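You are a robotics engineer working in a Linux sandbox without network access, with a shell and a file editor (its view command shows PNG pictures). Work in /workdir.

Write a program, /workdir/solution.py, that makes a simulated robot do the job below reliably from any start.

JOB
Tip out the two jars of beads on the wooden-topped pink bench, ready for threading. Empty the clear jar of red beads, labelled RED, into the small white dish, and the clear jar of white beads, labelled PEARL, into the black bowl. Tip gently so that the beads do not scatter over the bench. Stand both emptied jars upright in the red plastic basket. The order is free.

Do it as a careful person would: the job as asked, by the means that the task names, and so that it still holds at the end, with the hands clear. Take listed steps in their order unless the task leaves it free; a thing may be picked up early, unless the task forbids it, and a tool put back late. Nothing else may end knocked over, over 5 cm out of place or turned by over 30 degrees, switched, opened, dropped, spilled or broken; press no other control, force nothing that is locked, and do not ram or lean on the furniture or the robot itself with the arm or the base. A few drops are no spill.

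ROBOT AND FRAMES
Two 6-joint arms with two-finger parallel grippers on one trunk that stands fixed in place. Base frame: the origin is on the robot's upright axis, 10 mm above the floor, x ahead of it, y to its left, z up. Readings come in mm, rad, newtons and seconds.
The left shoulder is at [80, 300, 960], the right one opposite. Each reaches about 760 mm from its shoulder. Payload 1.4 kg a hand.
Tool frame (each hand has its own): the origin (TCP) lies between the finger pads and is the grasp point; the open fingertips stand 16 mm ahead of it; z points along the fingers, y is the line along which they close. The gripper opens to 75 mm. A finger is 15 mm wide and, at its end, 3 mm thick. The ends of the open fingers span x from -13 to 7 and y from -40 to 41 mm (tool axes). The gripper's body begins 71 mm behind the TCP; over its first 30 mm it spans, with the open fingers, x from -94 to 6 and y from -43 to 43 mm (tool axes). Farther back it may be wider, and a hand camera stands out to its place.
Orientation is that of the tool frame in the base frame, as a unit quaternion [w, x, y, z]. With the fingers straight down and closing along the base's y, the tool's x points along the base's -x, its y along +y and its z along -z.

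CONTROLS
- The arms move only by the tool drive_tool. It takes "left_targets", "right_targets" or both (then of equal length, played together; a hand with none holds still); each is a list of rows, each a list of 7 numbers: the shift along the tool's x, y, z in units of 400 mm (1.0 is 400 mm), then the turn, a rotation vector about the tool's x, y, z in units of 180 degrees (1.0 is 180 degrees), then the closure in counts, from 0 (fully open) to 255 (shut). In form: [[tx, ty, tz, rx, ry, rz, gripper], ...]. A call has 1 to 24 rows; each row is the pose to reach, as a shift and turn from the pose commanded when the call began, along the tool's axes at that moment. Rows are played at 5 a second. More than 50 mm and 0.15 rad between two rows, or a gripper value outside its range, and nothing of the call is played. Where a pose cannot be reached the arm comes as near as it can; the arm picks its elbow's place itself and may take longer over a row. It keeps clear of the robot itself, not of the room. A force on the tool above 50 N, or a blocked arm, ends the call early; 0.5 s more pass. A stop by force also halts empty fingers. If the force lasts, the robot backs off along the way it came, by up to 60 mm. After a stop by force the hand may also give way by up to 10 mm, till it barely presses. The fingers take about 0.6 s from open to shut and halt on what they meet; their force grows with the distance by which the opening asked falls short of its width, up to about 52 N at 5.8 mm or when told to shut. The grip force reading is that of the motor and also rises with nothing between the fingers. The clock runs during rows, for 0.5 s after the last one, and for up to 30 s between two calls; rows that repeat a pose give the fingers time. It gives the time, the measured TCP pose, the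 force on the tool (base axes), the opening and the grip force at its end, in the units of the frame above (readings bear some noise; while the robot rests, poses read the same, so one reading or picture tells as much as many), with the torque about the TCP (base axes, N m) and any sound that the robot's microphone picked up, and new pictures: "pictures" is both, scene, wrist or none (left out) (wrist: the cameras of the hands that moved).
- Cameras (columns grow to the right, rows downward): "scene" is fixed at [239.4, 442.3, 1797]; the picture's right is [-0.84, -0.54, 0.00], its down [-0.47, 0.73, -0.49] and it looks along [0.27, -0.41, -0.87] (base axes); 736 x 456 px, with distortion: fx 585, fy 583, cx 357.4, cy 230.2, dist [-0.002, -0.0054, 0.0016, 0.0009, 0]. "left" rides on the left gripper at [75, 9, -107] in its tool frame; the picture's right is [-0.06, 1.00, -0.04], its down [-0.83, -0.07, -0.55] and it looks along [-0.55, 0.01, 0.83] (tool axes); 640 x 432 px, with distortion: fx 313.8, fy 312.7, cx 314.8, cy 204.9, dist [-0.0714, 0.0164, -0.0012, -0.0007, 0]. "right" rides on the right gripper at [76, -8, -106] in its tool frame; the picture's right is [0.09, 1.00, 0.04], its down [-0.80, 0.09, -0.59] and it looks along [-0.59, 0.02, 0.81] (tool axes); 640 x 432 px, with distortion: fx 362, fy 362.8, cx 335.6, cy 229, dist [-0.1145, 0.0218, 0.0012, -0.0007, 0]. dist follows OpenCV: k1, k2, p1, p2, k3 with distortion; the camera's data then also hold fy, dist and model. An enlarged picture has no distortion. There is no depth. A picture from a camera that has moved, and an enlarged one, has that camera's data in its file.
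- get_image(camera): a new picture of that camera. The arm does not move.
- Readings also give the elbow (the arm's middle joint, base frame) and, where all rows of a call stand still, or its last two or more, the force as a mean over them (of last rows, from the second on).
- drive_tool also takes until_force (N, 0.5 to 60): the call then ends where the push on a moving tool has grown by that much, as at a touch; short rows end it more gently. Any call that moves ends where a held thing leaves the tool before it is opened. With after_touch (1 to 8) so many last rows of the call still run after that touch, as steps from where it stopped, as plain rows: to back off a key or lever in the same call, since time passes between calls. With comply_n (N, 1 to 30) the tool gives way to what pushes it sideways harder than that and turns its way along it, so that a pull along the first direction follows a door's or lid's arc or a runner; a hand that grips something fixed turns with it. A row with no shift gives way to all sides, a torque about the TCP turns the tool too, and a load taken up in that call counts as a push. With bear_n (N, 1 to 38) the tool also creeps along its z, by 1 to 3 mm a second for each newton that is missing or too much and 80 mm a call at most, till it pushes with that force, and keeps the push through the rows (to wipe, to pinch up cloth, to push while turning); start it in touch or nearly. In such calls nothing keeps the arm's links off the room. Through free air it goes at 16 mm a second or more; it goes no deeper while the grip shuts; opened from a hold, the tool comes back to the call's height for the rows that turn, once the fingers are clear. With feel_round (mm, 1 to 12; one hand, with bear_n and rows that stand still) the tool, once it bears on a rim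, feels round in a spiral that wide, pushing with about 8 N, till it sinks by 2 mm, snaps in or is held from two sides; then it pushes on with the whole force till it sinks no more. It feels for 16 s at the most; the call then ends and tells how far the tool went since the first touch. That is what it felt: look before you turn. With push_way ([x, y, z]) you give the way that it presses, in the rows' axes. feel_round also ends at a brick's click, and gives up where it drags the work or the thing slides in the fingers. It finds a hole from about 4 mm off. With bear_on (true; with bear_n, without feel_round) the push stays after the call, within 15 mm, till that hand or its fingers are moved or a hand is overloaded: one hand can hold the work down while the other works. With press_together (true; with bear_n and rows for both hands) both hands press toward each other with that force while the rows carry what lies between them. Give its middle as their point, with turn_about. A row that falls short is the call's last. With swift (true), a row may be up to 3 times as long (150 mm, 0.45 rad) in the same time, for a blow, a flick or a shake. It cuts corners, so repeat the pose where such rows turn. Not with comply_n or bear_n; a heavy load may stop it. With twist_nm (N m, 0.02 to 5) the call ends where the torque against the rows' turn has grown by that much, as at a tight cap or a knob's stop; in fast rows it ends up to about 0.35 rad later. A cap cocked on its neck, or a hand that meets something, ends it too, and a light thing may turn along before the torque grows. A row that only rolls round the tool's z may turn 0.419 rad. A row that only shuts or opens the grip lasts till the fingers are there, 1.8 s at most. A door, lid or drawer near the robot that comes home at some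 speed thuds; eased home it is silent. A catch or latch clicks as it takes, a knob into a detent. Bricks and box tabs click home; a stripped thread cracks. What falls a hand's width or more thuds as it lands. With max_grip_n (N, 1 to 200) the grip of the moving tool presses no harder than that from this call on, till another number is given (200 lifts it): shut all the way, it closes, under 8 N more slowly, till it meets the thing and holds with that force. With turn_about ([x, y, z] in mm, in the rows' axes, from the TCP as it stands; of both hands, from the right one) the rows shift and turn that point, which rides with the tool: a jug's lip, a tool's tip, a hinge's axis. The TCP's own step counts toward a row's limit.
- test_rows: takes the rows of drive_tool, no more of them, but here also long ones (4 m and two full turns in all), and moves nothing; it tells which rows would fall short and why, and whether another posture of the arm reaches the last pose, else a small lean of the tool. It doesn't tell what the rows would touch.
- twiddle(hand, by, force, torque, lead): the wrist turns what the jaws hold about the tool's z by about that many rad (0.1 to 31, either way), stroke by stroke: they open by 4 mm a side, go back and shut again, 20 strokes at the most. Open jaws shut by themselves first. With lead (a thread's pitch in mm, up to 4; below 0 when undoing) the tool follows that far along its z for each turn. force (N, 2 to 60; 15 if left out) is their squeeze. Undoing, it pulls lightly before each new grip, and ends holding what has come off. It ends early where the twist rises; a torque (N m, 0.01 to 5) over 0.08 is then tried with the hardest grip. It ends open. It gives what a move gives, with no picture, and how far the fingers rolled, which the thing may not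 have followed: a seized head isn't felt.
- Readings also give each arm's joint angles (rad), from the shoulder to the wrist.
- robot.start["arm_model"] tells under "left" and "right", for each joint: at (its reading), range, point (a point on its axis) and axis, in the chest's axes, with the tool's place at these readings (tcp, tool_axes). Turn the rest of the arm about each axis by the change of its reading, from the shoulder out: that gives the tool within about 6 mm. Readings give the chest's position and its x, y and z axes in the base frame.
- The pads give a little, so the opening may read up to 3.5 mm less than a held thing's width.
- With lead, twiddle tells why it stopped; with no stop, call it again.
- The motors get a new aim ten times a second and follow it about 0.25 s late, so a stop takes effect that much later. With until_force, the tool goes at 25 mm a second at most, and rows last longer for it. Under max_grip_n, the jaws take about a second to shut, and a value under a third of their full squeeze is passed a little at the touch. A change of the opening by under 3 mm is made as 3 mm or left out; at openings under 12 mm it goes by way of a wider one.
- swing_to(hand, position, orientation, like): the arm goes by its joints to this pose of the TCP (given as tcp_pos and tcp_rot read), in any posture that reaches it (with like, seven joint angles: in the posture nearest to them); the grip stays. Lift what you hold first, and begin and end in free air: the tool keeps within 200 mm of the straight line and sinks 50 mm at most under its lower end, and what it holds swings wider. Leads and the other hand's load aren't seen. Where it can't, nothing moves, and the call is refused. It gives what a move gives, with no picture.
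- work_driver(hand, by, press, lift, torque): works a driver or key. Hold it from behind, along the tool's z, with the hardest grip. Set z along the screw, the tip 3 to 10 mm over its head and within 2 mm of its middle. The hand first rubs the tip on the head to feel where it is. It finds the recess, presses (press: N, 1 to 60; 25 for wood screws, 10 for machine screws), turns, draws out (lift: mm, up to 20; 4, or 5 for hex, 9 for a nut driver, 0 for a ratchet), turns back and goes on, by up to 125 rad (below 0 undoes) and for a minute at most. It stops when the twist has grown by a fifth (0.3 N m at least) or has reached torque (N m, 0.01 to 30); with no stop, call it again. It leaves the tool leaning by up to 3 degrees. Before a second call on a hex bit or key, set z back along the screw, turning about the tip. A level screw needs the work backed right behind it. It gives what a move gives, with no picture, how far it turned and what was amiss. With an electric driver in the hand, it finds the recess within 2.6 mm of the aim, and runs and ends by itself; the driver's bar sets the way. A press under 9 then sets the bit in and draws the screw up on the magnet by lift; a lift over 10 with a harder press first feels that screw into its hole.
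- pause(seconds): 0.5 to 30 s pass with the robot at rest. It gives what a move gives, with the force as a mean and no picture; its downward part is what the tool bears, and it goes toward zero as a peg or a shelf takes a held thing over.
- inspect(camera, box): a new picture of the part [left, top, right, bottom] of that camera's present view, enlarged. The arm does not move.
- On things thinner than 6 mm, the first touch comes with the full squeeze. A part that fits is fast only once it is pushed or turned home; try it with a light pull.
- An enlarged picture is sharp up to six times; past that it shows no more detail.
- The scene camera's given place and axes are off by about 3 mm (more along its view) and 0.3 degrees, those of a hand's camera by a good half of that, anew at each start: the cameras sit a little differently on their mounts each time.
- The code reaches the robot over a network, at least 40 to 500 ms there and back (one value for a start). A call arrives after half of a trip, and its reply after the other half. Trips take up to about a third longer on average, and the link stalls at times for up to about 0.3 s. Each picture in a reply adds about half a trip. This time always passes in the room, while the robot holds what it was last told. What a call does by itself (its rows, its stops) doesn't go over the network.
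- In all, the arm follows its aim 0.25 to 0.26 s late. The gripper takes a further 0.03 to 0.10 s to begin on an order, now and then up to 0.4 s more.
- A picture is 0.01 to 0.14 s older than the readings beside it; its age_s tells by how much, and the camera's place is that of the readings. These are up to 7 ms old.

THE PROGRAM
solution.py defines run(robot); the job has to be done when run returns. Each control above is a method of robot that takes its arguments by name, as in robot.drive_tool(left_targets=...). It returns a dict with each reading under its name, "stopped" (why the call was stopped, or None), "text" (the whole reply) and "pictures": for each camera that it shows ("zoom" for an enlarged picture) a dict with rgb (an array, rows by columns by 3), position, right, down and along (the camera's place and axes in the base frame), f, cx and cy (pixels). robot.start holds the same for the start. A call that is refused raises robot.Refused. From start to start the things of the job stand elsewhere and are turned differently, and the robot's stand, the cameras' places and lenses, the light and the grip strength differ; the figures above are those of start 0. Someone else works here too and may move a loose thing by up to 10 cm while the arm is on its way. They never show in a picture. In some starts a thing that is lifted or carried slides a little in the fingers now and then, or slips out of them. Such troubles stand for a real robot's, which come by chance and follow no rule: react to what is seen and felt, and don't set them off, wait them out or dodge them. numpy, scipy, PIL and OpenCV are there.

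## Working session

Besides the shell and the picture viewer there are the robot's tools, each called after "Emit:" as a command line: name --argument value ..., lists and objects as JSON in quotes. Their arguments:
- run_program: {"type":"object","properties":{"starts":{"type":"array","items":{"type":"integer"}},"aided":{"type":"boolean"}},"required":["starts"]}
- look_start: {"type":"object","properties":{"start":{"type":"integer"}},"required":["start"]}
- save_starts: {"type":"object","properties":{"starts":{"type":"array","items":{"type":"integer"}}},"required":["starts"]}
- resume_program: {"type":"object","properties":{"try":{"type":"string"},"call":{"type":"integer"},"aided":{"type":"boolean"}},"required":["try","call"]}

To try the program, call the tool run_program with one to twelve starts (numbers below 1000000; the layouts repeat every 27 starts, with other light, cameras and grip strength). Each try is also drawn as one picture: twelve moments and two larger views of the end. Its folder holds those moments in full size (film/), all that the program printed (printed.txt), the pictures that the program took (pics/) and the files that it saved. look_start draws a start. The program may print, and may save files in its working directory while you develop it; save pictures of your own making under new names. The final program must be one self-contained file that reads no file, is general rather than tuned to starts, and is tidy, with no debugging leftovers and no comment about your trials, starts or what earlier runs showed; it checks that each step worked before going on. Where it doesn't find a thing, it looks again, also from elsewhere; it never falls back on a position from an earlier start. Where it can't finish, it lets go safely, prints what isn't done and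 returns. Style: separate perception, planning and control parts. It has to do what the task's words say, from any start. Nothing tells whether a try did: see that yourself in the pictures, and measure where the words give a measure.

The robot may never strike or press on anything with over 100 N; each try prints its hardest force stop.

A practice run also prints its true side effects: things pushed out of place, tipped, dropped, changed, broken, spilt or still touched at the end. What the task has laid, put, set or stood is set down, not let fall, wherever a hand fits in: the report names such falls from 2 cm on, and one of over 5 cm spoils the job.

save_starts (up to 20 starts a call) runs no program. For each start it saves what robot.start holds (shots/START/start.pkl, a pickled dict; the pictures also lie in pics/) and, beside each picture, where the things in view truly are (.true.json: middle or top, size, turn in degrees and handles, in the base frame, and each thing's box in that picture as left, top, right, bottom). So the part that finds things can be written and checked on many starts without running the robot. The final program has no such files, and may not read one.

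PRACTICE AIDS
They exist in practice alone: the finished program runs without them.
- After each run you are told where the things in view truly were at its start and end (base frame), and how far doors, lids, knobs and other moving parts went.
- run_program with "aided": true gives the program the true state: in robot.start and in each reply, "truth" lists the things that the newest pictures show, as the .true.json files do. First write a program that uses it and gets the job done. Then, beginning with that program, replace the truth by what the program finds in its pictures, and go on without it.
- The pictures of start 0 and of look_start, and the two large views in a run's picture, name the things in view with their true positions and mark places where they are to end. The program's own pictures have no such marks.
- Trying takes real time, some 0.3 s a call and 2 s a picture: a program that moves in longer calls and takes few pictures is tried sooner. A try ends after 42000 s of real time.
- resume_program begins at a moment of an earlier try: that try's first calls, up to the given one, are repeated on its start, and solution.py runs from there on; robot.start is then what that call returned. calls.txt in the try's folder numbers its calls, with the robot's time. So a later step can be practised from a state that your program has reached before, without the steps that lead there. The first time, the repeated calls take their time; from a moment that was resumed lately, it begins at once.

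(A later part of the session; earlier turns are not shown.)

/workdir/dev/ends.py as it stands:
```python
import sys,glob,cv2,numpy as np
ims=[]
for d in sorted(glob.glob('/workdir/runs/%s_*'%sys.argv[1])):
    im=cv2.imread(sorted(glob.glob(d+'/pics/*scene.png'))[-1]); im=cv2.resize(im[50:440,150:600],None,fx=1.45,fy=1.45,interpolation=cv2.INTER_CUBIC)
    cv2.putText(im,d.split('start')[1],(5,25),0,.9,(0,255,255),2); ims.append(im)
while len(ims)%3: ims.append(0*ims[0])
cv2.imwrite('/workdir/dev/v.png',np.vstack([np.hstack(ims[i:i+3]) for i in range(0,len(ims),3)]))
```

Emit:
run_program --starts '[1006,1007,1008,1009,1010,1011]' --aided false

```text
start 1006: the program ran to its end; ended at 375 s after 180 calls; force stops 0; side effects: none; picture: runs/021_start1006/film.png
truly, at the start (base frame, mm): red bead jar middle [758.0, 148.0, 897.0], turned -154.0 degrees; bead dish middle [396.0, 139.0, 868.0], turned -148.0 degrees; narrow red basket top [443.0, -258.0, 851.0], turned -161.0 degrees; pearl bead jar middle [642.0, -13.0, 897.0], turned 145.0 degrees; tint bowl middle [515.0, 7.0, 875.0], turned -99.0 degrees; plastic basket middle [443.0, -258.0, 877.0], turned -161.0 degrees; lace roll middle [434.0, -492.0, 861.0], turned 151.0 degrees; spool winder switch middle [609.0, -278.0, 899.0], slid to -0.0 (shut 0.0, open 2.0); bead spoon middle [571.0, 129.0, 855.0], turned 133.0 degrees; thread spool winder middle [654.0, -222.0, 949.0], turned -89.0 degrees; empty spool middle [435.0, -575.0, 877.0], turned 121.0 degrees; spool winder spindle middle [684.0, -272.0, 908.0], turned to -0.0 degrees (shut 0.0, open 360.0); lace bench second upper drawer middle [482.0, -432.0, 581.0], slid to 0.0 (shut 0.0, open 340.0); lace meter zero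 key middle [554.0, -616.0, 909.0], slid to -0.0 (shut 0.0, open 2.0); empty spool middle [414.0, -656.0, 877.0], turned -179.0 degrees; broad bangle middle [147.0, 631.0, 856.0], turned -179.0 degrees
truly, at the end (base frame, mm): red bead jar middle [466.0, -308.0, 901.0], turned 70.0 degrees; bead dish middle [396.0, 139.0, 868.0], turned -148.0 degrees; narrow red basket top [443.0, -258.0, 851.0], turned -161.0 degrees; pearl bead jar middle [421.0, -191.0, 901.0], turned 127.0 degrees; tint bowl middle [515.0, 7.0, 875.0], turned -99.0 degrees; plastic basket middle [443.0, -258.0, 877.0], turned -161.0 degrees; lace roll middle [434.0, -492.0, 861.0], turned 151.0 degrees; broad bangle middle [147.0, 631.0, 856.0], turned -179.0 degrees; empty spool middle [435.0, -575.0, 877.0], turned 121.0 degrees; bead spoon middle [571.0, 129.0, 855.0], turned 133.0 degrees
truly, parts that move: spool winder switch slides from 0 (shut) to 2 (open) mm: -0 at the start, -0 to -0 on the way, -0 at the end; spool winder spindle turns from 0 (shut) to 360 (open) degrees: -0 at the start, -0 to -0 on the way, -0 at the end; lace bench second upper drawer slides from 0 (shut) to 340 (open) mm: 0 at the start, 0 to 0 on the way, 0 at the end; lace meter zero key slides from 0 (shut) to 2 (open) mm: -0 at the start, -0 to -0 on the way, -0 at the end; orange sequins drawer slides from 0 (shut) to 115 (open) mm: 0 at the start, 0 to 0 on the way, 0 at the end; rose sequins drawer slides from 0 (shut) to 115 (open) mm: 0 at the start, 0 to 0 on the way, 0 at the end; white sequins drawer slides from 0 (shut) to 115 (open) mm: 0 at the start, 0 to 0 on the way, 0 at the end; purple sequins drawer slides from 0 (shut) to 115 (open) mm: 0 at the start, 0 to 0 on the way, 0 at the end

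start 1007: the program ran to its end; ended at 303 s after 143 calls; force stops 0; side effects: none; picture: runs/021_start1007/film.png
truly, at the start (base frame, mm): red bead jar middle [742.0, 107.0, 907.0], turned -1.0 degrees; bead dish middle [424.0, 128.0, 877.0], turned -113.0 degrees; narrow red basket top [473.0, -228.0, 861.0], turned -17.0 degrees; pearl bead jar middle [717.0, -71.0, 907.0], turned 84.0 degrees; tint bowl middle [533.0, 11.0, 885.0], turned -27.0 degrees; plastic basket middle [473.0, -228.0, 887.0], turned -17.0 degrees; lace roll middle [393.0, -480.0, 873.0], turned -136.0 degrees; bead spoon middle [584.0, 95.0, 864.0], turned 146.0 degrees; spool winder switch middle [619.0, -329.0, 909.0], slid to -0.0 (shut 0.0, open 2.0); empty spool middle [367.0, -627.0, 884.0], turned 162.0 degrees; broad bangle middle [224.0, 611.0, 866.0], turned 177.0 degrees; thread spool winder middle [667.0, -277.0, 959.0], turned -93.0 degrees; lace bench second upper drawer middle [480.0, -473.0, 591.0], slid to 0.0 (shut 0.0, open 340.0); spool winder spindle middle [694.0, -329.0, 918.0], turned to -0.0 degrees (shut 0.0, open 360.0); empty spool middle [397.0, -692.0, 884.0], turned 177.0 degrees; lace meter zero key middle [539.0, -662.0, 919.0], slid to -0.0 (shut 0.0, open 2.0)
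truly, at the end (base frame, mm): red bead jar middle [482.0, -191.0, 911.0], turned -28.0 degrees; bead dish middle [424.0, 128.0, 877.0], turned -113.0 degrees; narrow red basket top [473.0, -228.0, 861.0], turned -17.0 degrees; pearl bead jar middle [427.0, -292.0, 911.0], turned 107.0 degrees; tint bowl middle [533.0, 11.0, 885.0], turned -27.0 degrees; lace roll middle [393.0, -480.0, 873.0], turned -136.0 degrees; plastic basket middle [473.0, -228.0, 887.0], turned -17.0 degrees; broad bangle middle [224.0, 611.0, 866.0], turned 177.0 degrees; empty spool middle [367.0, -627.0, 884.0], turned 162.0 degrees
truly, parts that move: spool winder switch slides from 0 (shut) to 2 (open) mm: -0 at the start, -0 to -0 on the way, -0 at the end; lace bench second upper drawer slides from 0 (shut) to 340 (open) mm: 0 at the start, 0 to 0 on the way, 0 at the end; spool winder spindle turns from 0 (shut) to 360 (open) degrees: -0 at the start, -0 to -0 on the way, -0 at the end; lace meter zero key slides from 0 (shut) to 2 (open) mm: -0 at the start, -0 to -0 on the way, -0 at the end; silver sequins drawer slides from 0 (shut) to 115 (open) mm: 0 at the start, 0 to 0 on the way, 0 at the end; gold sequins drawer slides from 0 (shut) to 115 (open) mm: 0 at the start, 0 to 0 on the way, 0 at the end; orange sequins drawer slides from 0 (shut) to 115 (open) mm: 0 at the start, 0 to 0 on the way, 0 at the end; rose sequins drawer slides from 0 (shut) to 115 (open) mm: 0 at the start, 0 to 0 on the way, 0 at the end

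start 1008: the program ran to its end; ended at 542 s after 259 calls; force stops 0; side effects: none; picture: runs/021_start1008/film.png
truly, at the start (base frame, mm): red bead jar middle [614.0, 55.0, 907.0], turned 139.0 degrees; bead dish middle [419.0, 239.0, 877.0], turned 120.0 degrees; narrow red basket top [461.0, -172.0, 861.0], turned 179.0 degrees; pearl bead jar middle [816.0, 161.0, 907.0], turned -12.0 degrees; tint bowl middle [506.0, 72.0, 884.0], turned -68.0 degrees; lace roll middle [451.0, -421.0, 870.0], turned -166.0 degrees; plastic basket middle [461.0, -172.0, 887.0], turned 179.0 degrees; bead spoon middle [613.0, 216.0, 864.0], turned 155.0 degrees; spool winder switch middle [635.0, -214.0, 909.0], slid to -0.0 (shut 0.0, open 2.0); thread spool winder middle [682.0, -160.0, 958.0], turned -91.0 degrees; lace bench second upper drawer middle [502.0, -363.0, 591.0], slid to 0.0 (shut 0.0, open 340.0); spool winder spindle middle [710.0, -211.0, 917.0], turned to -0.0 degrees (shut 0.0, open 360.0); face wash tube middle [743.0, 30.0, 933.0], turned 40.0 degrees
truly, at the end (base frame, mm): red bead jar middle [467.0, -121.0, 911.0], turned 128.0 degrees; bead dish middle [419.0, 239.0, 877.0], turned 120.0 degrees; narrow red basket top [461.0, -172.0, 861.0], turned 179.0 degrees; pearl bead jar middle [431.0, -248.0, 911.0], turned 14.0 degrees; tint bowl middle [460.0, 53.0, 884.0], turned -77.0 degrees; lace roll middle [451.0, -421.0, 870.0], turned -166.0 degrees; plastic basket middle [461.0, -172.0, 887.0], turned 179.0 degrees; empty spool middle [426.0, -584.0, 885.0], turned 179.0 degrees; empty spool middle [476.0, -542.0, 885.0], turned -125.0 degrees; bead spoon middle [613.0, 216.0, 864.0], turned 155.0 degrees
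truly, parts that move: spool winder switch slides from 0 (shut) to 2 (open) mm: -0 at the start, -0 to -0 on the way, -0 at the end; lace bench second upper drawer slides from 0 (shut) to 340 (open) mm: 0 at the start, 0 to 0 on the way, 0 at the end; spool winder spindle turns from 0 (shut) to 360 (open) degrees: -0 at the start, -0 to -0 on the way, -0 at the end; orange sequins drawer slides from 0 (shut) to 115 (open) mm: 0 at the start, 0 to 0 on the way, 0 at the end; white sequins drawer slides from 0 (shut) to 115 (open) mm: 0 at the start, 0 to 0 on the way, 0 at the end; rose sequins drawer slides from 0 (shut) to 115 (open) mm: 0 at the start, 0 to 0 on the way, 0 at the end; purple sequins drawer slides from 0 (shut) to 115 (open) mm: 0 at the start, 0 to 0 on the way, 0 at the end; lace meter zero key slides from 0 (shut) to 2 (open) mm: -0 at the start, -0 to -0 on the way, -0 at the end
Planning anew: the PEARL jar is not where it stood.
Planning anew: the PEARL jar is not seen upright where it was put.
Planning anew: the left arm stopped: stopped in row 12 (left hand): the held thing left the tool; the commanded pose is now the measured one.
Planning anew: the PEARL jar has slipped out of the fingers.
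Planning anew: a jar is not seen in the basket.

start 1009: the program ran to its end; ended at 491 s after 218 calls; force stops 0; side effects: none; picture: runs/021_start1009/film.png
truly, at the start (base frame, mm): red bead jar middle [816.0, 160.0, 908.0], turned 149.0 degrees; bead dish middle [446.0, 156.0, 878.0], turned 8.0 degrees; narrow red basket top [521.0, -290.0, 862.0], turned 177.0 degrees; pearl bead jar middle [718.0, 24.0, 908.0], turned 175.0 degrees; tint bowl middle [479.0, -54.0, 886.0], turned -141.0 degrees; plastic basket middle [521.0, -290.0, 888.0], turned 177.0 degrees; lace roll middle [463.0, -503.0, 873.0], turned -158.0 degrees; bangle set middle [578.0, 77.0, 913.0], turned 93.0 degrees; bead spoon middle [671.0, 149.0, 865.0], turned 174.0 degrees; empty spool middle [471.0, -610.0, 885.0], turned 151.0 degrees; spool winder switch middle [660.0, -311.0, 910.0], slid to -0.0 (shut 0.0, open 2.0); broad bangle middle [234.0, 616.0, 867.0], turned 178.0 degrees; lace bench second upper drawer middle [526.0, -460.0, 592.0], slid to 0.0 (shut 0.0, open 340.0); thread spool winder middle [706.0, -257.0, 959.0], turned -92.0 degrees; empty spool middle [450.0, -680.0, 885.0], turned 178.0 degrees; spool winder spindle middle [735.0, -308.0, 919.0], turned to -0.0 degrees (shut 0.0, open 360.0)
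truly, at the end (base frame, mm): red bead jar middle [492.0, -346.0, 912.0], turned 135.0 degrees; bead dish middle [446.0, 156.0, 878.0], turned 8.0 degrees; narrow red basket top [521.0, -290.0, 862.0], turned 177.0 degrees; pearl bead jar middle [529.0, -215.0, 912.0], turned 150.0 degrees; tint bowl middle [479.0, -54.0, 886.0], turned -141.0 degrees; plastic basket middle [521.0, -290.0, 888.0], turned 177.0 degrees; broad bangle middle [234.0, 616.0, 867.0], turned 178.0 degrees; lace roll middle [463.0, -503.0, 873.0], turned -158.0 degrees; polishing rouge bar middle [85.0, 650.0, 871.0], turned -12.0 degrees
truly, parts that move: spool winder switch slides from 0 (shut) to 2 (open) mm: -0 at the start, -0 to -0 on the way, -0 at the end; lace bench second upper drawer slides from 0 (shut) to 340 (open) mm: 0 at the start, 0 to 0 on the way, 0 at the end; spool winder spindle turns from 0 (shut) to 360 (open) degrees: -0 at the start, -0 to -0 on the way, -0 at the end; white sequins drawer slides from 0 (shut) to 115 (open) mm: 0 at the start, 0 to 0 on the way, 0 at the end; orange sequins drawer slides from 0 (shut) to 115 (open) mm: 0 at the start, 0 to 0 on the way, 0 at the end; black sequins drawer slides from 0 (shut) to 115 (open) mm: -0 at the start, -0 to -0 on the way, -0 at the end; purple sequins drawer slides from 0 (shut) to 115 (open) mm: 0 at the start, 0 to 0 on the way, 0 at the end; rose sequins drawer slides from 0 (shut) to 115 (open) mm: 0 at the start, 0 to 0 on the way, 0 at the end
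Planning anew: the white dish has been moved.
Planning anew: the RED jar has slid in the fingers.

start 1010: the program ran to its end; ended at 411 s after 195 calls; force stops 0; side effects: none; picture: runs/021_start1010/film.png
truly, at the start (base frame, mm): red bead jar middle [821.0, 286.0, 897.0], turned 160.0 degrees; bead dish middle [512.0, 17.0, 867.0], turned 89.0 degrees; narrow red basket top [512.0, -204.0, 851.0], turned -161.0 degrees; pearl bead jar middle [605.0, 87.0, 897.0], turned 58.0 degrees; tint bowl middle [462.0, 152.0, 874.0], turned 104.0 degrees; bead spoon middle [622.0, 242.0, 854.0], turned -166.0 degrees; plastic basket middle [512.0, -204.0, 877.0], turned -161.0 degrees; lace roll middle [499.0, -437.0, 861.0], turned 178.0 degrees; empty spool middle [531.0, -529.0, 873.0], turned 146.0 degrees; spool winder switch middle [667.0, -220.0, 899.0], slid to -0.0 (shut 0.0, open 2.0); empty spool middle [505.0, -613.0, 873.0], turned -174.0 degrees; lace bench second upper drawer middle [553.0, -385.0, 581.0], slid to 0.0 (shut 0.0, open 340.0); thread spool winder middle [706.0, -161.0, 948.0], turned -84.0 degrees; lace meter zero key middle [641.0, -562.0, 909.0], slid to -0.0 (shut 0.0, open 2.0); card core middle [502.0, -684.0, 875.0], turned -174.0 degrees; spool winder spindle middle [741.0, -208.0, 907.0], turned to -0.0 degrees (shut 0.0, open 360.0)
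truly, at the end (base frame, mm): red bead jar middle [515.0, -122.0, 901.0], turned 152.0 degrees; bead dish middle [512.0, 17.0, 867.0], turned 89.0 degrees; narrow red basket top [512.0, -204.0, 851.0], turned -161.0 degrees; pearl bead jar middle [490.0, -229.0, 901.0], turned 90.0 degrees; tint bowl middle [462.0, 152.0, 874.0], turned 104.0 degrees; plastic basket middle [512.0, -204.0, 877.0], turned -161.0 degrees; lace roll middle [499.0, -437.0, 861.0], turned 178.0 degrees
truly, parts that move: spool winder switch slides from 0 (shut) to 2 (open) mm: -0 at the start, -0 to -0 on the way, -0 at the end; lace bench second upper drawer slides from 0 (shut) to 340 (open) mm: 0 at the start, 0 to 0 on the way, 0 at the end; lace meter zero key slides from 0 (shut) to 2 (open) mm: -0 at the start, -0 to -0 on the way, -0 at the end; spool winder spindle turns from 0 (shut) to 360 (open) degrees: -0 at the start, -0 to -0 on the way, -0 at the end; rose sequins drawer slides from 0 (shut) to 115 (open) mm: -0 at the start, -0 to -0 on the way, -0 at the end; orange sequins drawer slides from 0 (shut) to 115 (open) mm: -0 at the start, -0 to -0 on the way, -0 at the end; gold beads drawer slides from 0 (shut) to 115 (open) mm: -0 at the start, -0 to -0 on the way, -0 at the end; teal beads drawer slides from 0 (shut) to 115 (open) mm: -0 at the start, -0 to -0 on the way, -0 at the end
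Planning anew: the PEARL jar is not seen upright where it was put.

start 1011: the program ran to its end; ended at 312 s after 151 calls; force stops 0; side effects: none; picture: runs/021_start1011/film.png
truly, at the start (base frame, mm): red bead jar middle [686.0, 173.0, 897.0], turned -36.0 degrees; bead dish middle [361.0, 186.0, 867.0], turned -145.0 degrees; narrow red basket top [437.0, -61.0, 851.0], turned 95.0 degrees; pearl bead jar middle [782.0, 292.0, 897.0], turned 133.0 degrees; tint bowl middle [514.0, 167.0, 875.0], turned 86.0 degrees; lace roll middle [454.0, -370.0, 862.0], turned 134.0 degrees; bead spoon middle [555.0, 294.0, 854.0], turned 173.0 degrees; empty spool middle [473.0, -522.0, 875.0], turned -174.0 degrees; plastic basket middle [437.0, -61.0, 877.0], turned 95.0 degrees; spool winder switch middle [636.0, -177.0, 899.0], slid to -0.0 (shut 0.0, open 2.0); empty spool middle [479.0, -572.0, 875.0], turned -174.0 degrees; lace meter zero key middle [614.0, -519.0, 909.0], slid to -0.0 (shut 0.0, open 2.0); lace bench second upper drawer middle [524.0, -343.0, 581.0], slid to 0.0 (shut 0.0, open 340.0); thread spool winder middle [675.0, -117.0, 948.0], turned -84.0 degrees; spool winder spindle middle [710.0, -164.0, 908.0], turned to -0.0 degrees (shut 0.0, open 360.0); winder spindle middle [731.0, -574.0, 874.0], turned to 0.0 degrees (shut 0.0, open 360.0)
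truly, at the end (base frame, mm): red bead jar middle [479.0, -62.0, 901.0], turned -64.0 degrees; bead dish middle [361.0, 186.0, 867.0], turned -145.0 degrees; narrow red basket top [437.0, -61.0, 851.0], turned 95.0 degrees; pearl bead jar middle [362.0, -39.0, 901.0], turned 82.0 degrees; tint bowl middle [514.0, 167.0, 875.0], turned 86.0 degrees; lace roll middle [454.0, -370.0, 862.0], turned 134.0 degrees; bead spoon middle [555.0, 294.0, 854.0], turned 173.0 degrees; plastic basket middle [437.0, -61.0, 877.0], turned 95.0 degrees; empty spool middle [473.0, -522.0, 875.0], turned -174.0 degrees; empty spool middle [479.0, -572.0, 875.0], turned -174.0 degrees
truly, parts that move: spool winder switch slides from 0 (shut) to 2 (open) mm: -0 at the start, -0 to -0 on the way, -0 at the end; lace meter zero key slides from 0 (shut) to 2 (open) mm: -0 at the start, -0 to -0 on the way, -0 at the end; lace bench second upper drawer slides from 0 (shut) to 340 (open) mm: 0 at the start, 0 to 0 on the way, 0 at the end; spool winder spindle turns from 0 (shut) to 360 (open) degrees: -0 at the start, -0 to -0 on the way, -0 at the end; winder spindle turns from 0 (shut) to 360 (open) degrees: 0 at the start, 0 to 0 on the way, 0 at the end; orange sequins drawer slides from 0 (shut) to 115 (open) mm: -0 at the start, -0 to -0 on the way, -0 at the end; rose sequins drawer slides from 0 (shut) to 115 (open) mm: 0 at the start, 0 to 0 on the way, 0 at the end; gold beads drawer slides from 0 (shut) to 115 (open) mm: 0 at the start, 0 to 0 on the way, 0 at the end
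Planning anew: the RED jar has slid in the fingers.
```

```bash
cd /workdir && python3 dev/ends.py 021 && ls runs | tail -15 && cat runs/021_start1008/printed.txt && wc -l runs/021_start1008/calls.txt
```

```text
019_start289
019_start296
019_start310
020_start1000
020_start1001
020_start1002
020_start1003
020_start1004
020_start1005
021_start1006
021_start1007
021_start1008
021_start1009
021_start1010
021_start1011
Planning anew: the PEARL jar is not where it stood.
Planning anew: the PEARL jar is not seen upright where it was put.
Planning anew: the left arm stopped: stopped in row 12 (left hand): the held thing left the tool; the commanded pose is now the measured one.
Planning anew: the PEARL jar has slipped out of the fingers.
Planning anew: a jar is not seen in the basket.
259 runs/021_start1008/calls.txt
```

View /workdir/dev/v.png

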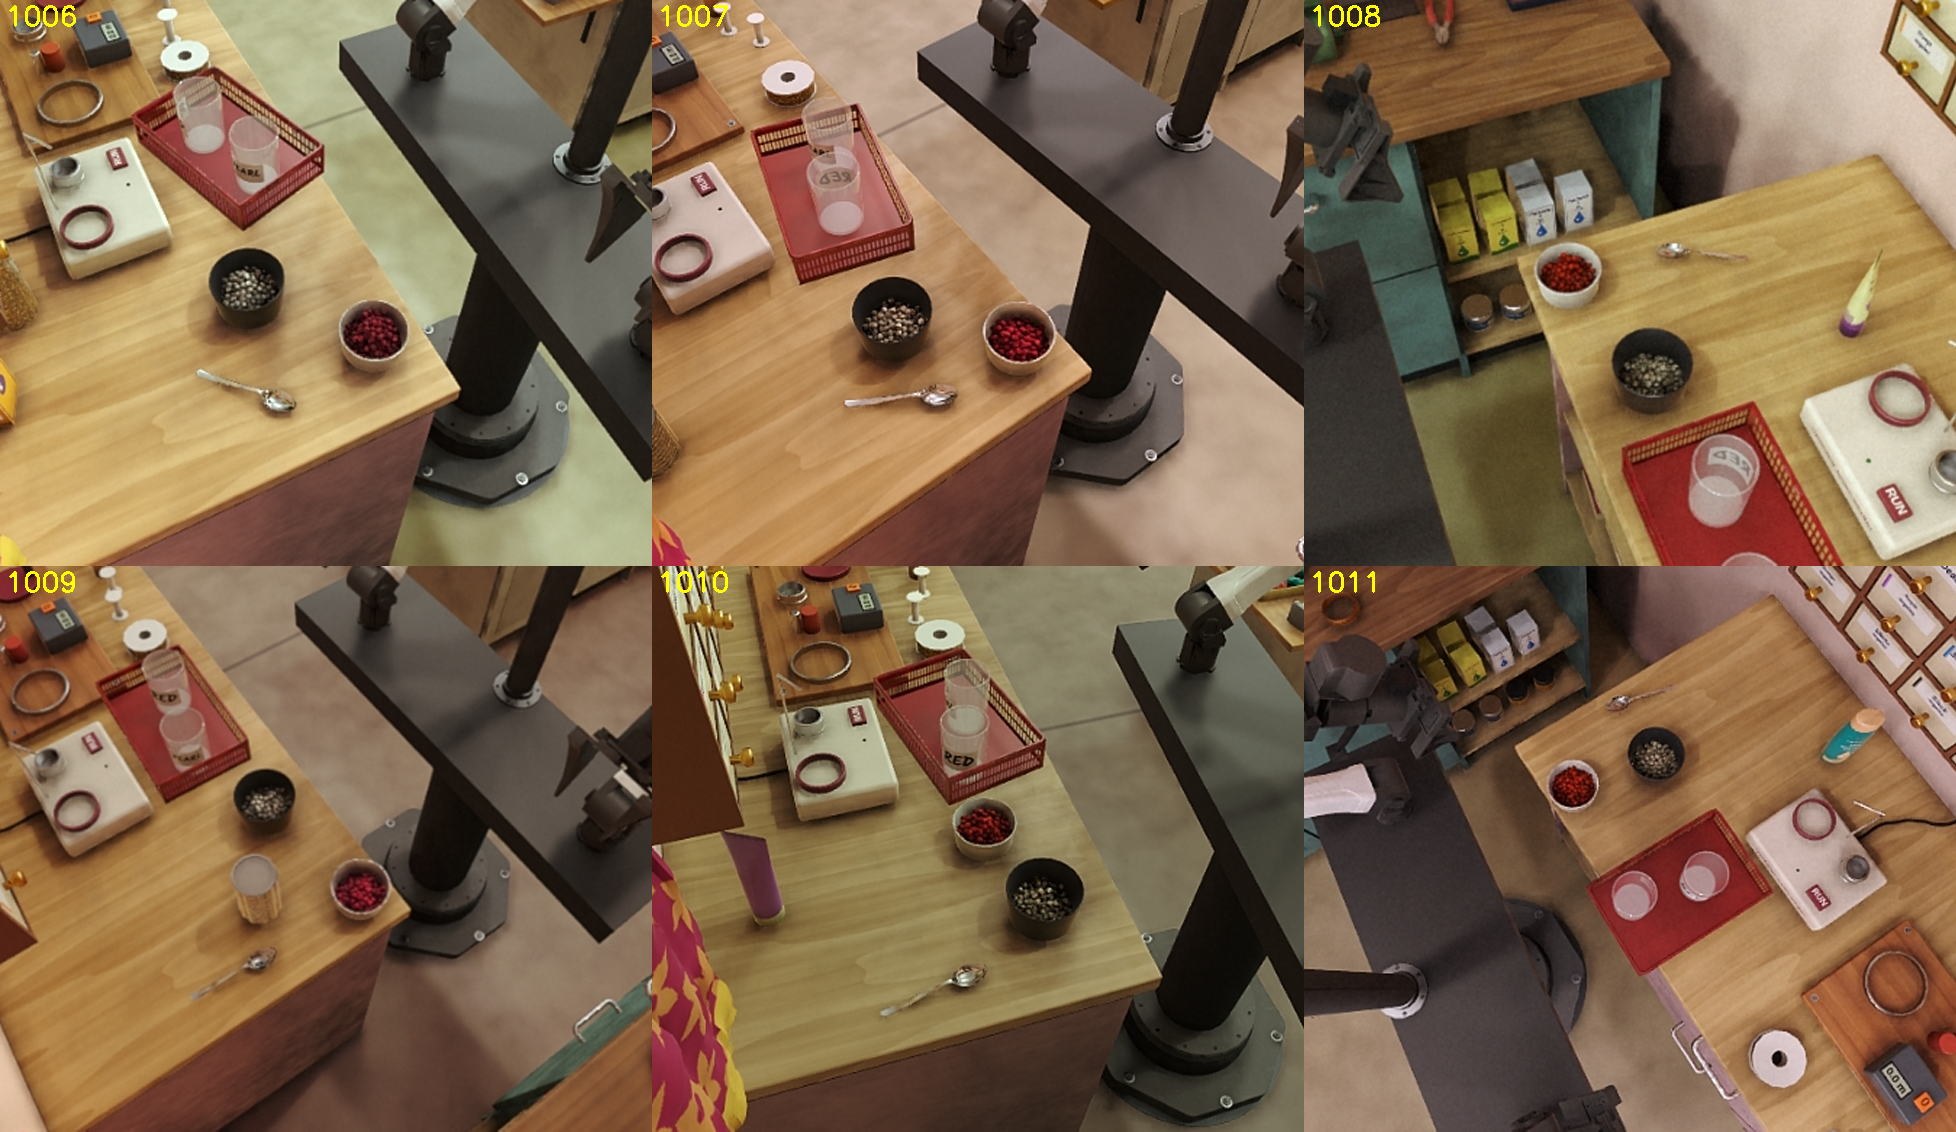

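```bash
cd /workdir && ls runs/021_start1008 runs/021_start1008/pics | head -150 | tr '\n' ' '; echo; cut -c1-150 runs/021_start1008/calls.txt | head -130
```

```text
runs/021_start1008: calls.txt film film.png pics printed.txt solution.py  runs/021_start1008/pics: 000_left.json 000_left.png 000_right.json 000_right.png 000_scene.json 000_scene.png 004_scene.json 004_scene.png 006_left.json 006_left.png 010_left.json 010_left.png 012_left.json 012_left.png 015_left.json 015_left.png 019_left.json 019_left.png 021_left.json 021_left.png 024_left.json 024_left.png 026_left.json 026_left.png 031_right.json 031_right.png 035_right.json 035_right.png 038_right.json 038_right.png 040_right.json 040_right.png 043_right.json 043_right.png 047_right.json 047_right.png 049_right.json 049_right.png 052_right.json 052_right.png 057_left.json 057_left.png 058_scene.json 058_scene.png 060_left.json 060_left.png 061_scene.json 061_scene.png 063_left.json 063_left.png 065_left.json 065_left.png 068_left.json 068_left.png 071_left.json 071_left.png 074_left.json 074_left.png 075_scene.json 075_scene.png 079_left.json 079_left.png 080_scene.json 080_scene.png 082_left.json 082_left.png 083_scene.json 083_scene.png 091_left.json 091_left.png 095_scene.json 095_scene.png 099_left.json 099_left.png 100_scene.json 100_scene.png 102_left.json 102_left.png 103_scene.json 103_scene.png 114_left.json 114_left.png 117_left.json 117_left.png 118_scene.json 118_scene.png 120_left.json 120_left.png 121_scene.json 121_scene.png 123_left.json 123_left.png 125_left.json 125_left.png 127_left.json 127_left.png 131_left.json 131_left.png 133_left.json 133_left.png 135_scene.json 135_scene.png 139_left.json 139_left.png 140_scene.json 140_scene.png 142_left.json 142_left.png 143_scene.json 143_scene.png 145_left.json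 145_left.png 147_left.json 147_left.png 149_left.json 149_left.png 152_left.json 152_left.png 155_left.json 155_left.png 165_left.json 165_left.png 169_left.json 169_left.png 172_left.json 172_left.png 174_left.json 174_left.png 178_left.json 178_left.png 180_left.json 180_left.png 183_scene.json 183_scene.png 185_left.json 185_left.png 186_scene.json 186_scene.png 188_left.json 188_left.png 189_scene.json 
1 4.4 s drive_tool
2 8.1 s drive_tool
3 8.3 s get_image
4 9.6 s swing_to
5 9.7 s get_image
6 12.8 s drive_tool
7 15.7 s drive_tool
8 15.9 s get_image
9 18.1 s drive_tool
10 18.3 s get_image
11 22.3 s drive_tool
12 22.5 s get_image
13 26.1 s drive_tool
14 29.4 s drive_tool
15 29.5 s get_image
16 32.7 s drive_tool
17 32.9 s get_image
18 35.3 s drive_tool
19 35.4 s get_image
20 38.6 s drive_tool
21 38.8 s get_image
22 42.4 s drive_tool
23 46.0 s drive_tool
24 46.9 s swing_to
25 47.0 s get_image
26 50.6 s drive_tool
27 53.6 s drive_tool
28 53.8 s get_image
29 57.7 s drive_tool
30 57.8 s get_image
31 60.4 s drive_tool
32 60.6 s get_image
33 62.7 s drive_tool
34 62.9 s get_image
35 66.1 s drive_tool
36 69.2 s drive_tool
37 69.4 s get_image
38 72.2 s drive_tool
39 72.4 s get_image
40 75.4 s drive_tool
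41 75.5 s get_image
42 100.4 s drive_tool
43 101.3 s swing_to
44 104.9 s drive_tool
45 105.1 s get_image
46 105.4 s get_image
47 108.3 s drive_tool
48 108.5 s get_image
49 108.8 s get_image
50 111.2 s drive_tool
51 111.3 s get_image
52 113.3 s drive_tool
53 113.5 s get_image
54 115.4 s drive_tool
55 115.6 s get_image
56 118.4 s drive_tool
57 120.2 s drive_tool
58 120.4 s get_image
59 129.9 s drive_tool
60 130.0 s get_image
61 131.5 s get_image
62 136.2 s drive_tool
63 140.4 s drive_tool
64 140.7 s get_image
65 142.2 s get_image
66 146.3 s drive_tool
67 146.4 s get_image
68 147.8 s get_image
69 149.0 s drive_tool
70 150.0 s drive_tool
71 154.5 s drive_tool
72 158.8 s drive_tool
73 163.1 s drive_tool
74 164.7 s pause
75 164.9 s get_image
76 169.7 s drive_tool
77 173.4 s drive_tool
78 173.6 s get_image
79 180.7 s drive_tool
80 184.6 s drive_tool
81 184.8 s get_image
82 186.1 s get_image
83 189.0 s drive_tool
84 189.2 s get_image
85 190.6 s get_image
86 194.1 s drive_tool
87 195.1 s drive_tool
88 196.2 s drive_tool
89 197.2 s drive_tool
90 198.3 s drive_tool
91 199.6 s drive_tool
92 200.6 s drive_tool
93 202.3 s drive_tool
94 205.6 s drive_tool
95 205.7 s get_image
96 216.0 s drive_tool
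97 216.2 s get_image
98 216.4 s get_image
99 219.2 s drive_tool
100 219.3 s get_image
101 219.6 s get_image
102 221.5 s drive_tool
103 221.7 s get_image
104 226.6 s drive_tool
105 226.8 s get_image
106 230.6 s drive_tool
107 230.7 s get_image
108 234.1 s drive_tool
109 237.1 s drive_tool
110 237.3 s get_image
111 240.1 s drive_tool
112 240.2 s get_image
113 244.0 s drive_tool
114 244.1 s get_image
115 257.3 s drive_tool
116 260.1 s drive_tool
117 260.3 s get_image
118 260.5 s get_image
119 263.3 s drive_tool
120 263.5 s get_image
121 263.7 s get_image
122 265.5 s drive_tool
123 265.6 s get_image
124 267.3 s drive_tool
125 267.5 s get_image
126 269.2 s drive_tool
127 269.4 s get_image
128 272.5 s drive_tool
129 275.1 s drive_tool
130 275.2 s get_image
```

View /workdir/runs/021_start1008/film.png

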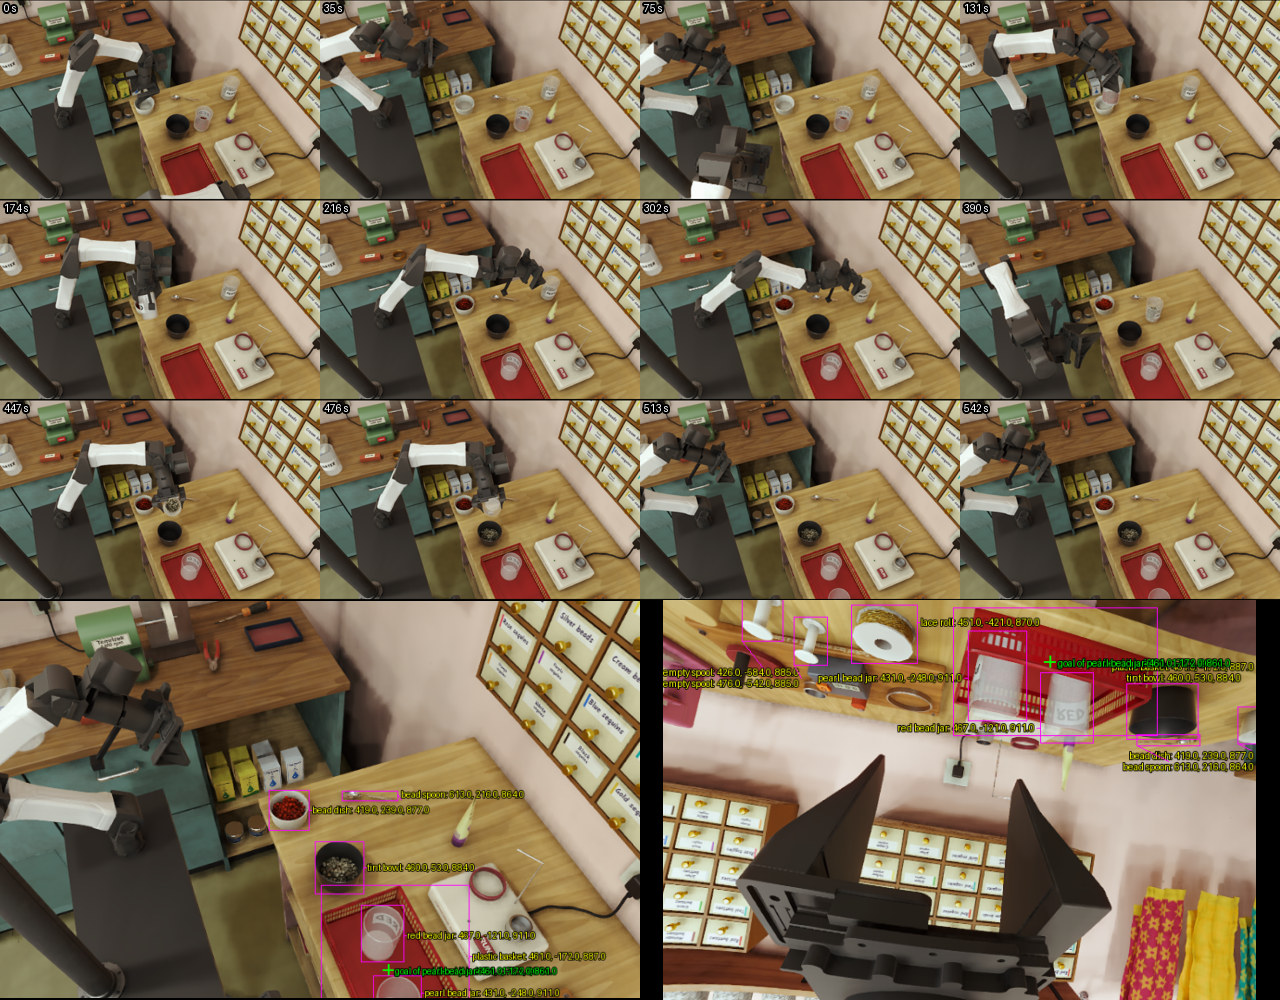

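```bash
cd /workdir && sed -n 130,259p runs/021_start1008/calls.txt | cut -c1-100 | paste - - - - | column -t -s$'\t'; ls runs/021_start1008/pics/*.png | xargs -n1 basename | tr '\n' ' '; echo; cat runs/021_start1008/pics/135_scene.json
```

```text
000_left.png 000_right.png 000_scene.png 004_scene.png 006_left.png 010_left.png 012_left.png 015_left.png 019_left.png 021_left.png 024_left.png 026_left.png 031_right.png 035_right.png 038_right.png 040_right.png 043_right.png 047_right.png 049_right.png 052_right.png 057_left.png 058_scene.png 060_left.png 061_scene.png 063_left.png 065_left.png 068_left.png 071_left.png 074_left.png 075_scene.png 079_left.png 080_scene.png 082_left.png 083_scene.png 091_left.png 095_scene.png 099_left.png 100_scene.png 102_left.png 103_scene.png 114_left.png 117_left.png 118_scene.png 120_left.png 121_scene.png 123_left.png 125_left.png 127_left.png 131_left.png 133_left.png 135_scene.png 139_left.png 140_scene.png 142_left.png 143_scene.png 145_left.png 147_left.png 149_left.png 152_left.png 155_left.png 165_left.png 169_left.png 172_left.png 174_left.png 178_left.png 180_left.png 183_scene.png 185_left.png 186_scene.png 188_left.png 189_scene.png 191_left.png 193_left.png 195_left.png 198_left.png 203_left.png 205_left.png 207_left.png 212_left.png 214_left.png 216_scene.png 218_left.png 219_scene.png 221_left.png 222_scene.png 224_left.png 226_left.png 228_left.png 232_left.png 234_left.png 235_scene.png 238_left.png 239_scene.png 241_left.png 242_scene.png 248_left.png 252_scene.png 255_left.png 256_scene.png 258_left.png 259_scene.png 269_left.png 272_scene.png 274_right.png 276_right.png 278_right.png 281_right.png 283_right.png 285_scene.png 287_scene.png 
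{"position": [202.1, -424.3, 1786.0], "right": [0.9279, -0.3727, 0.0], "down": [-0.2969, -0.7391, -0.6047], "along": [0.2254, 0.5611, -0.7965], "f": 577.3, "cx": 358.2, "cy": 241.7, "fy": 577.7, "dist": [-0.0696, 0.0194, 0.0006, 0.0004, 0], "model": "radial", "age_s": 0.108}# notes (dev only)
```

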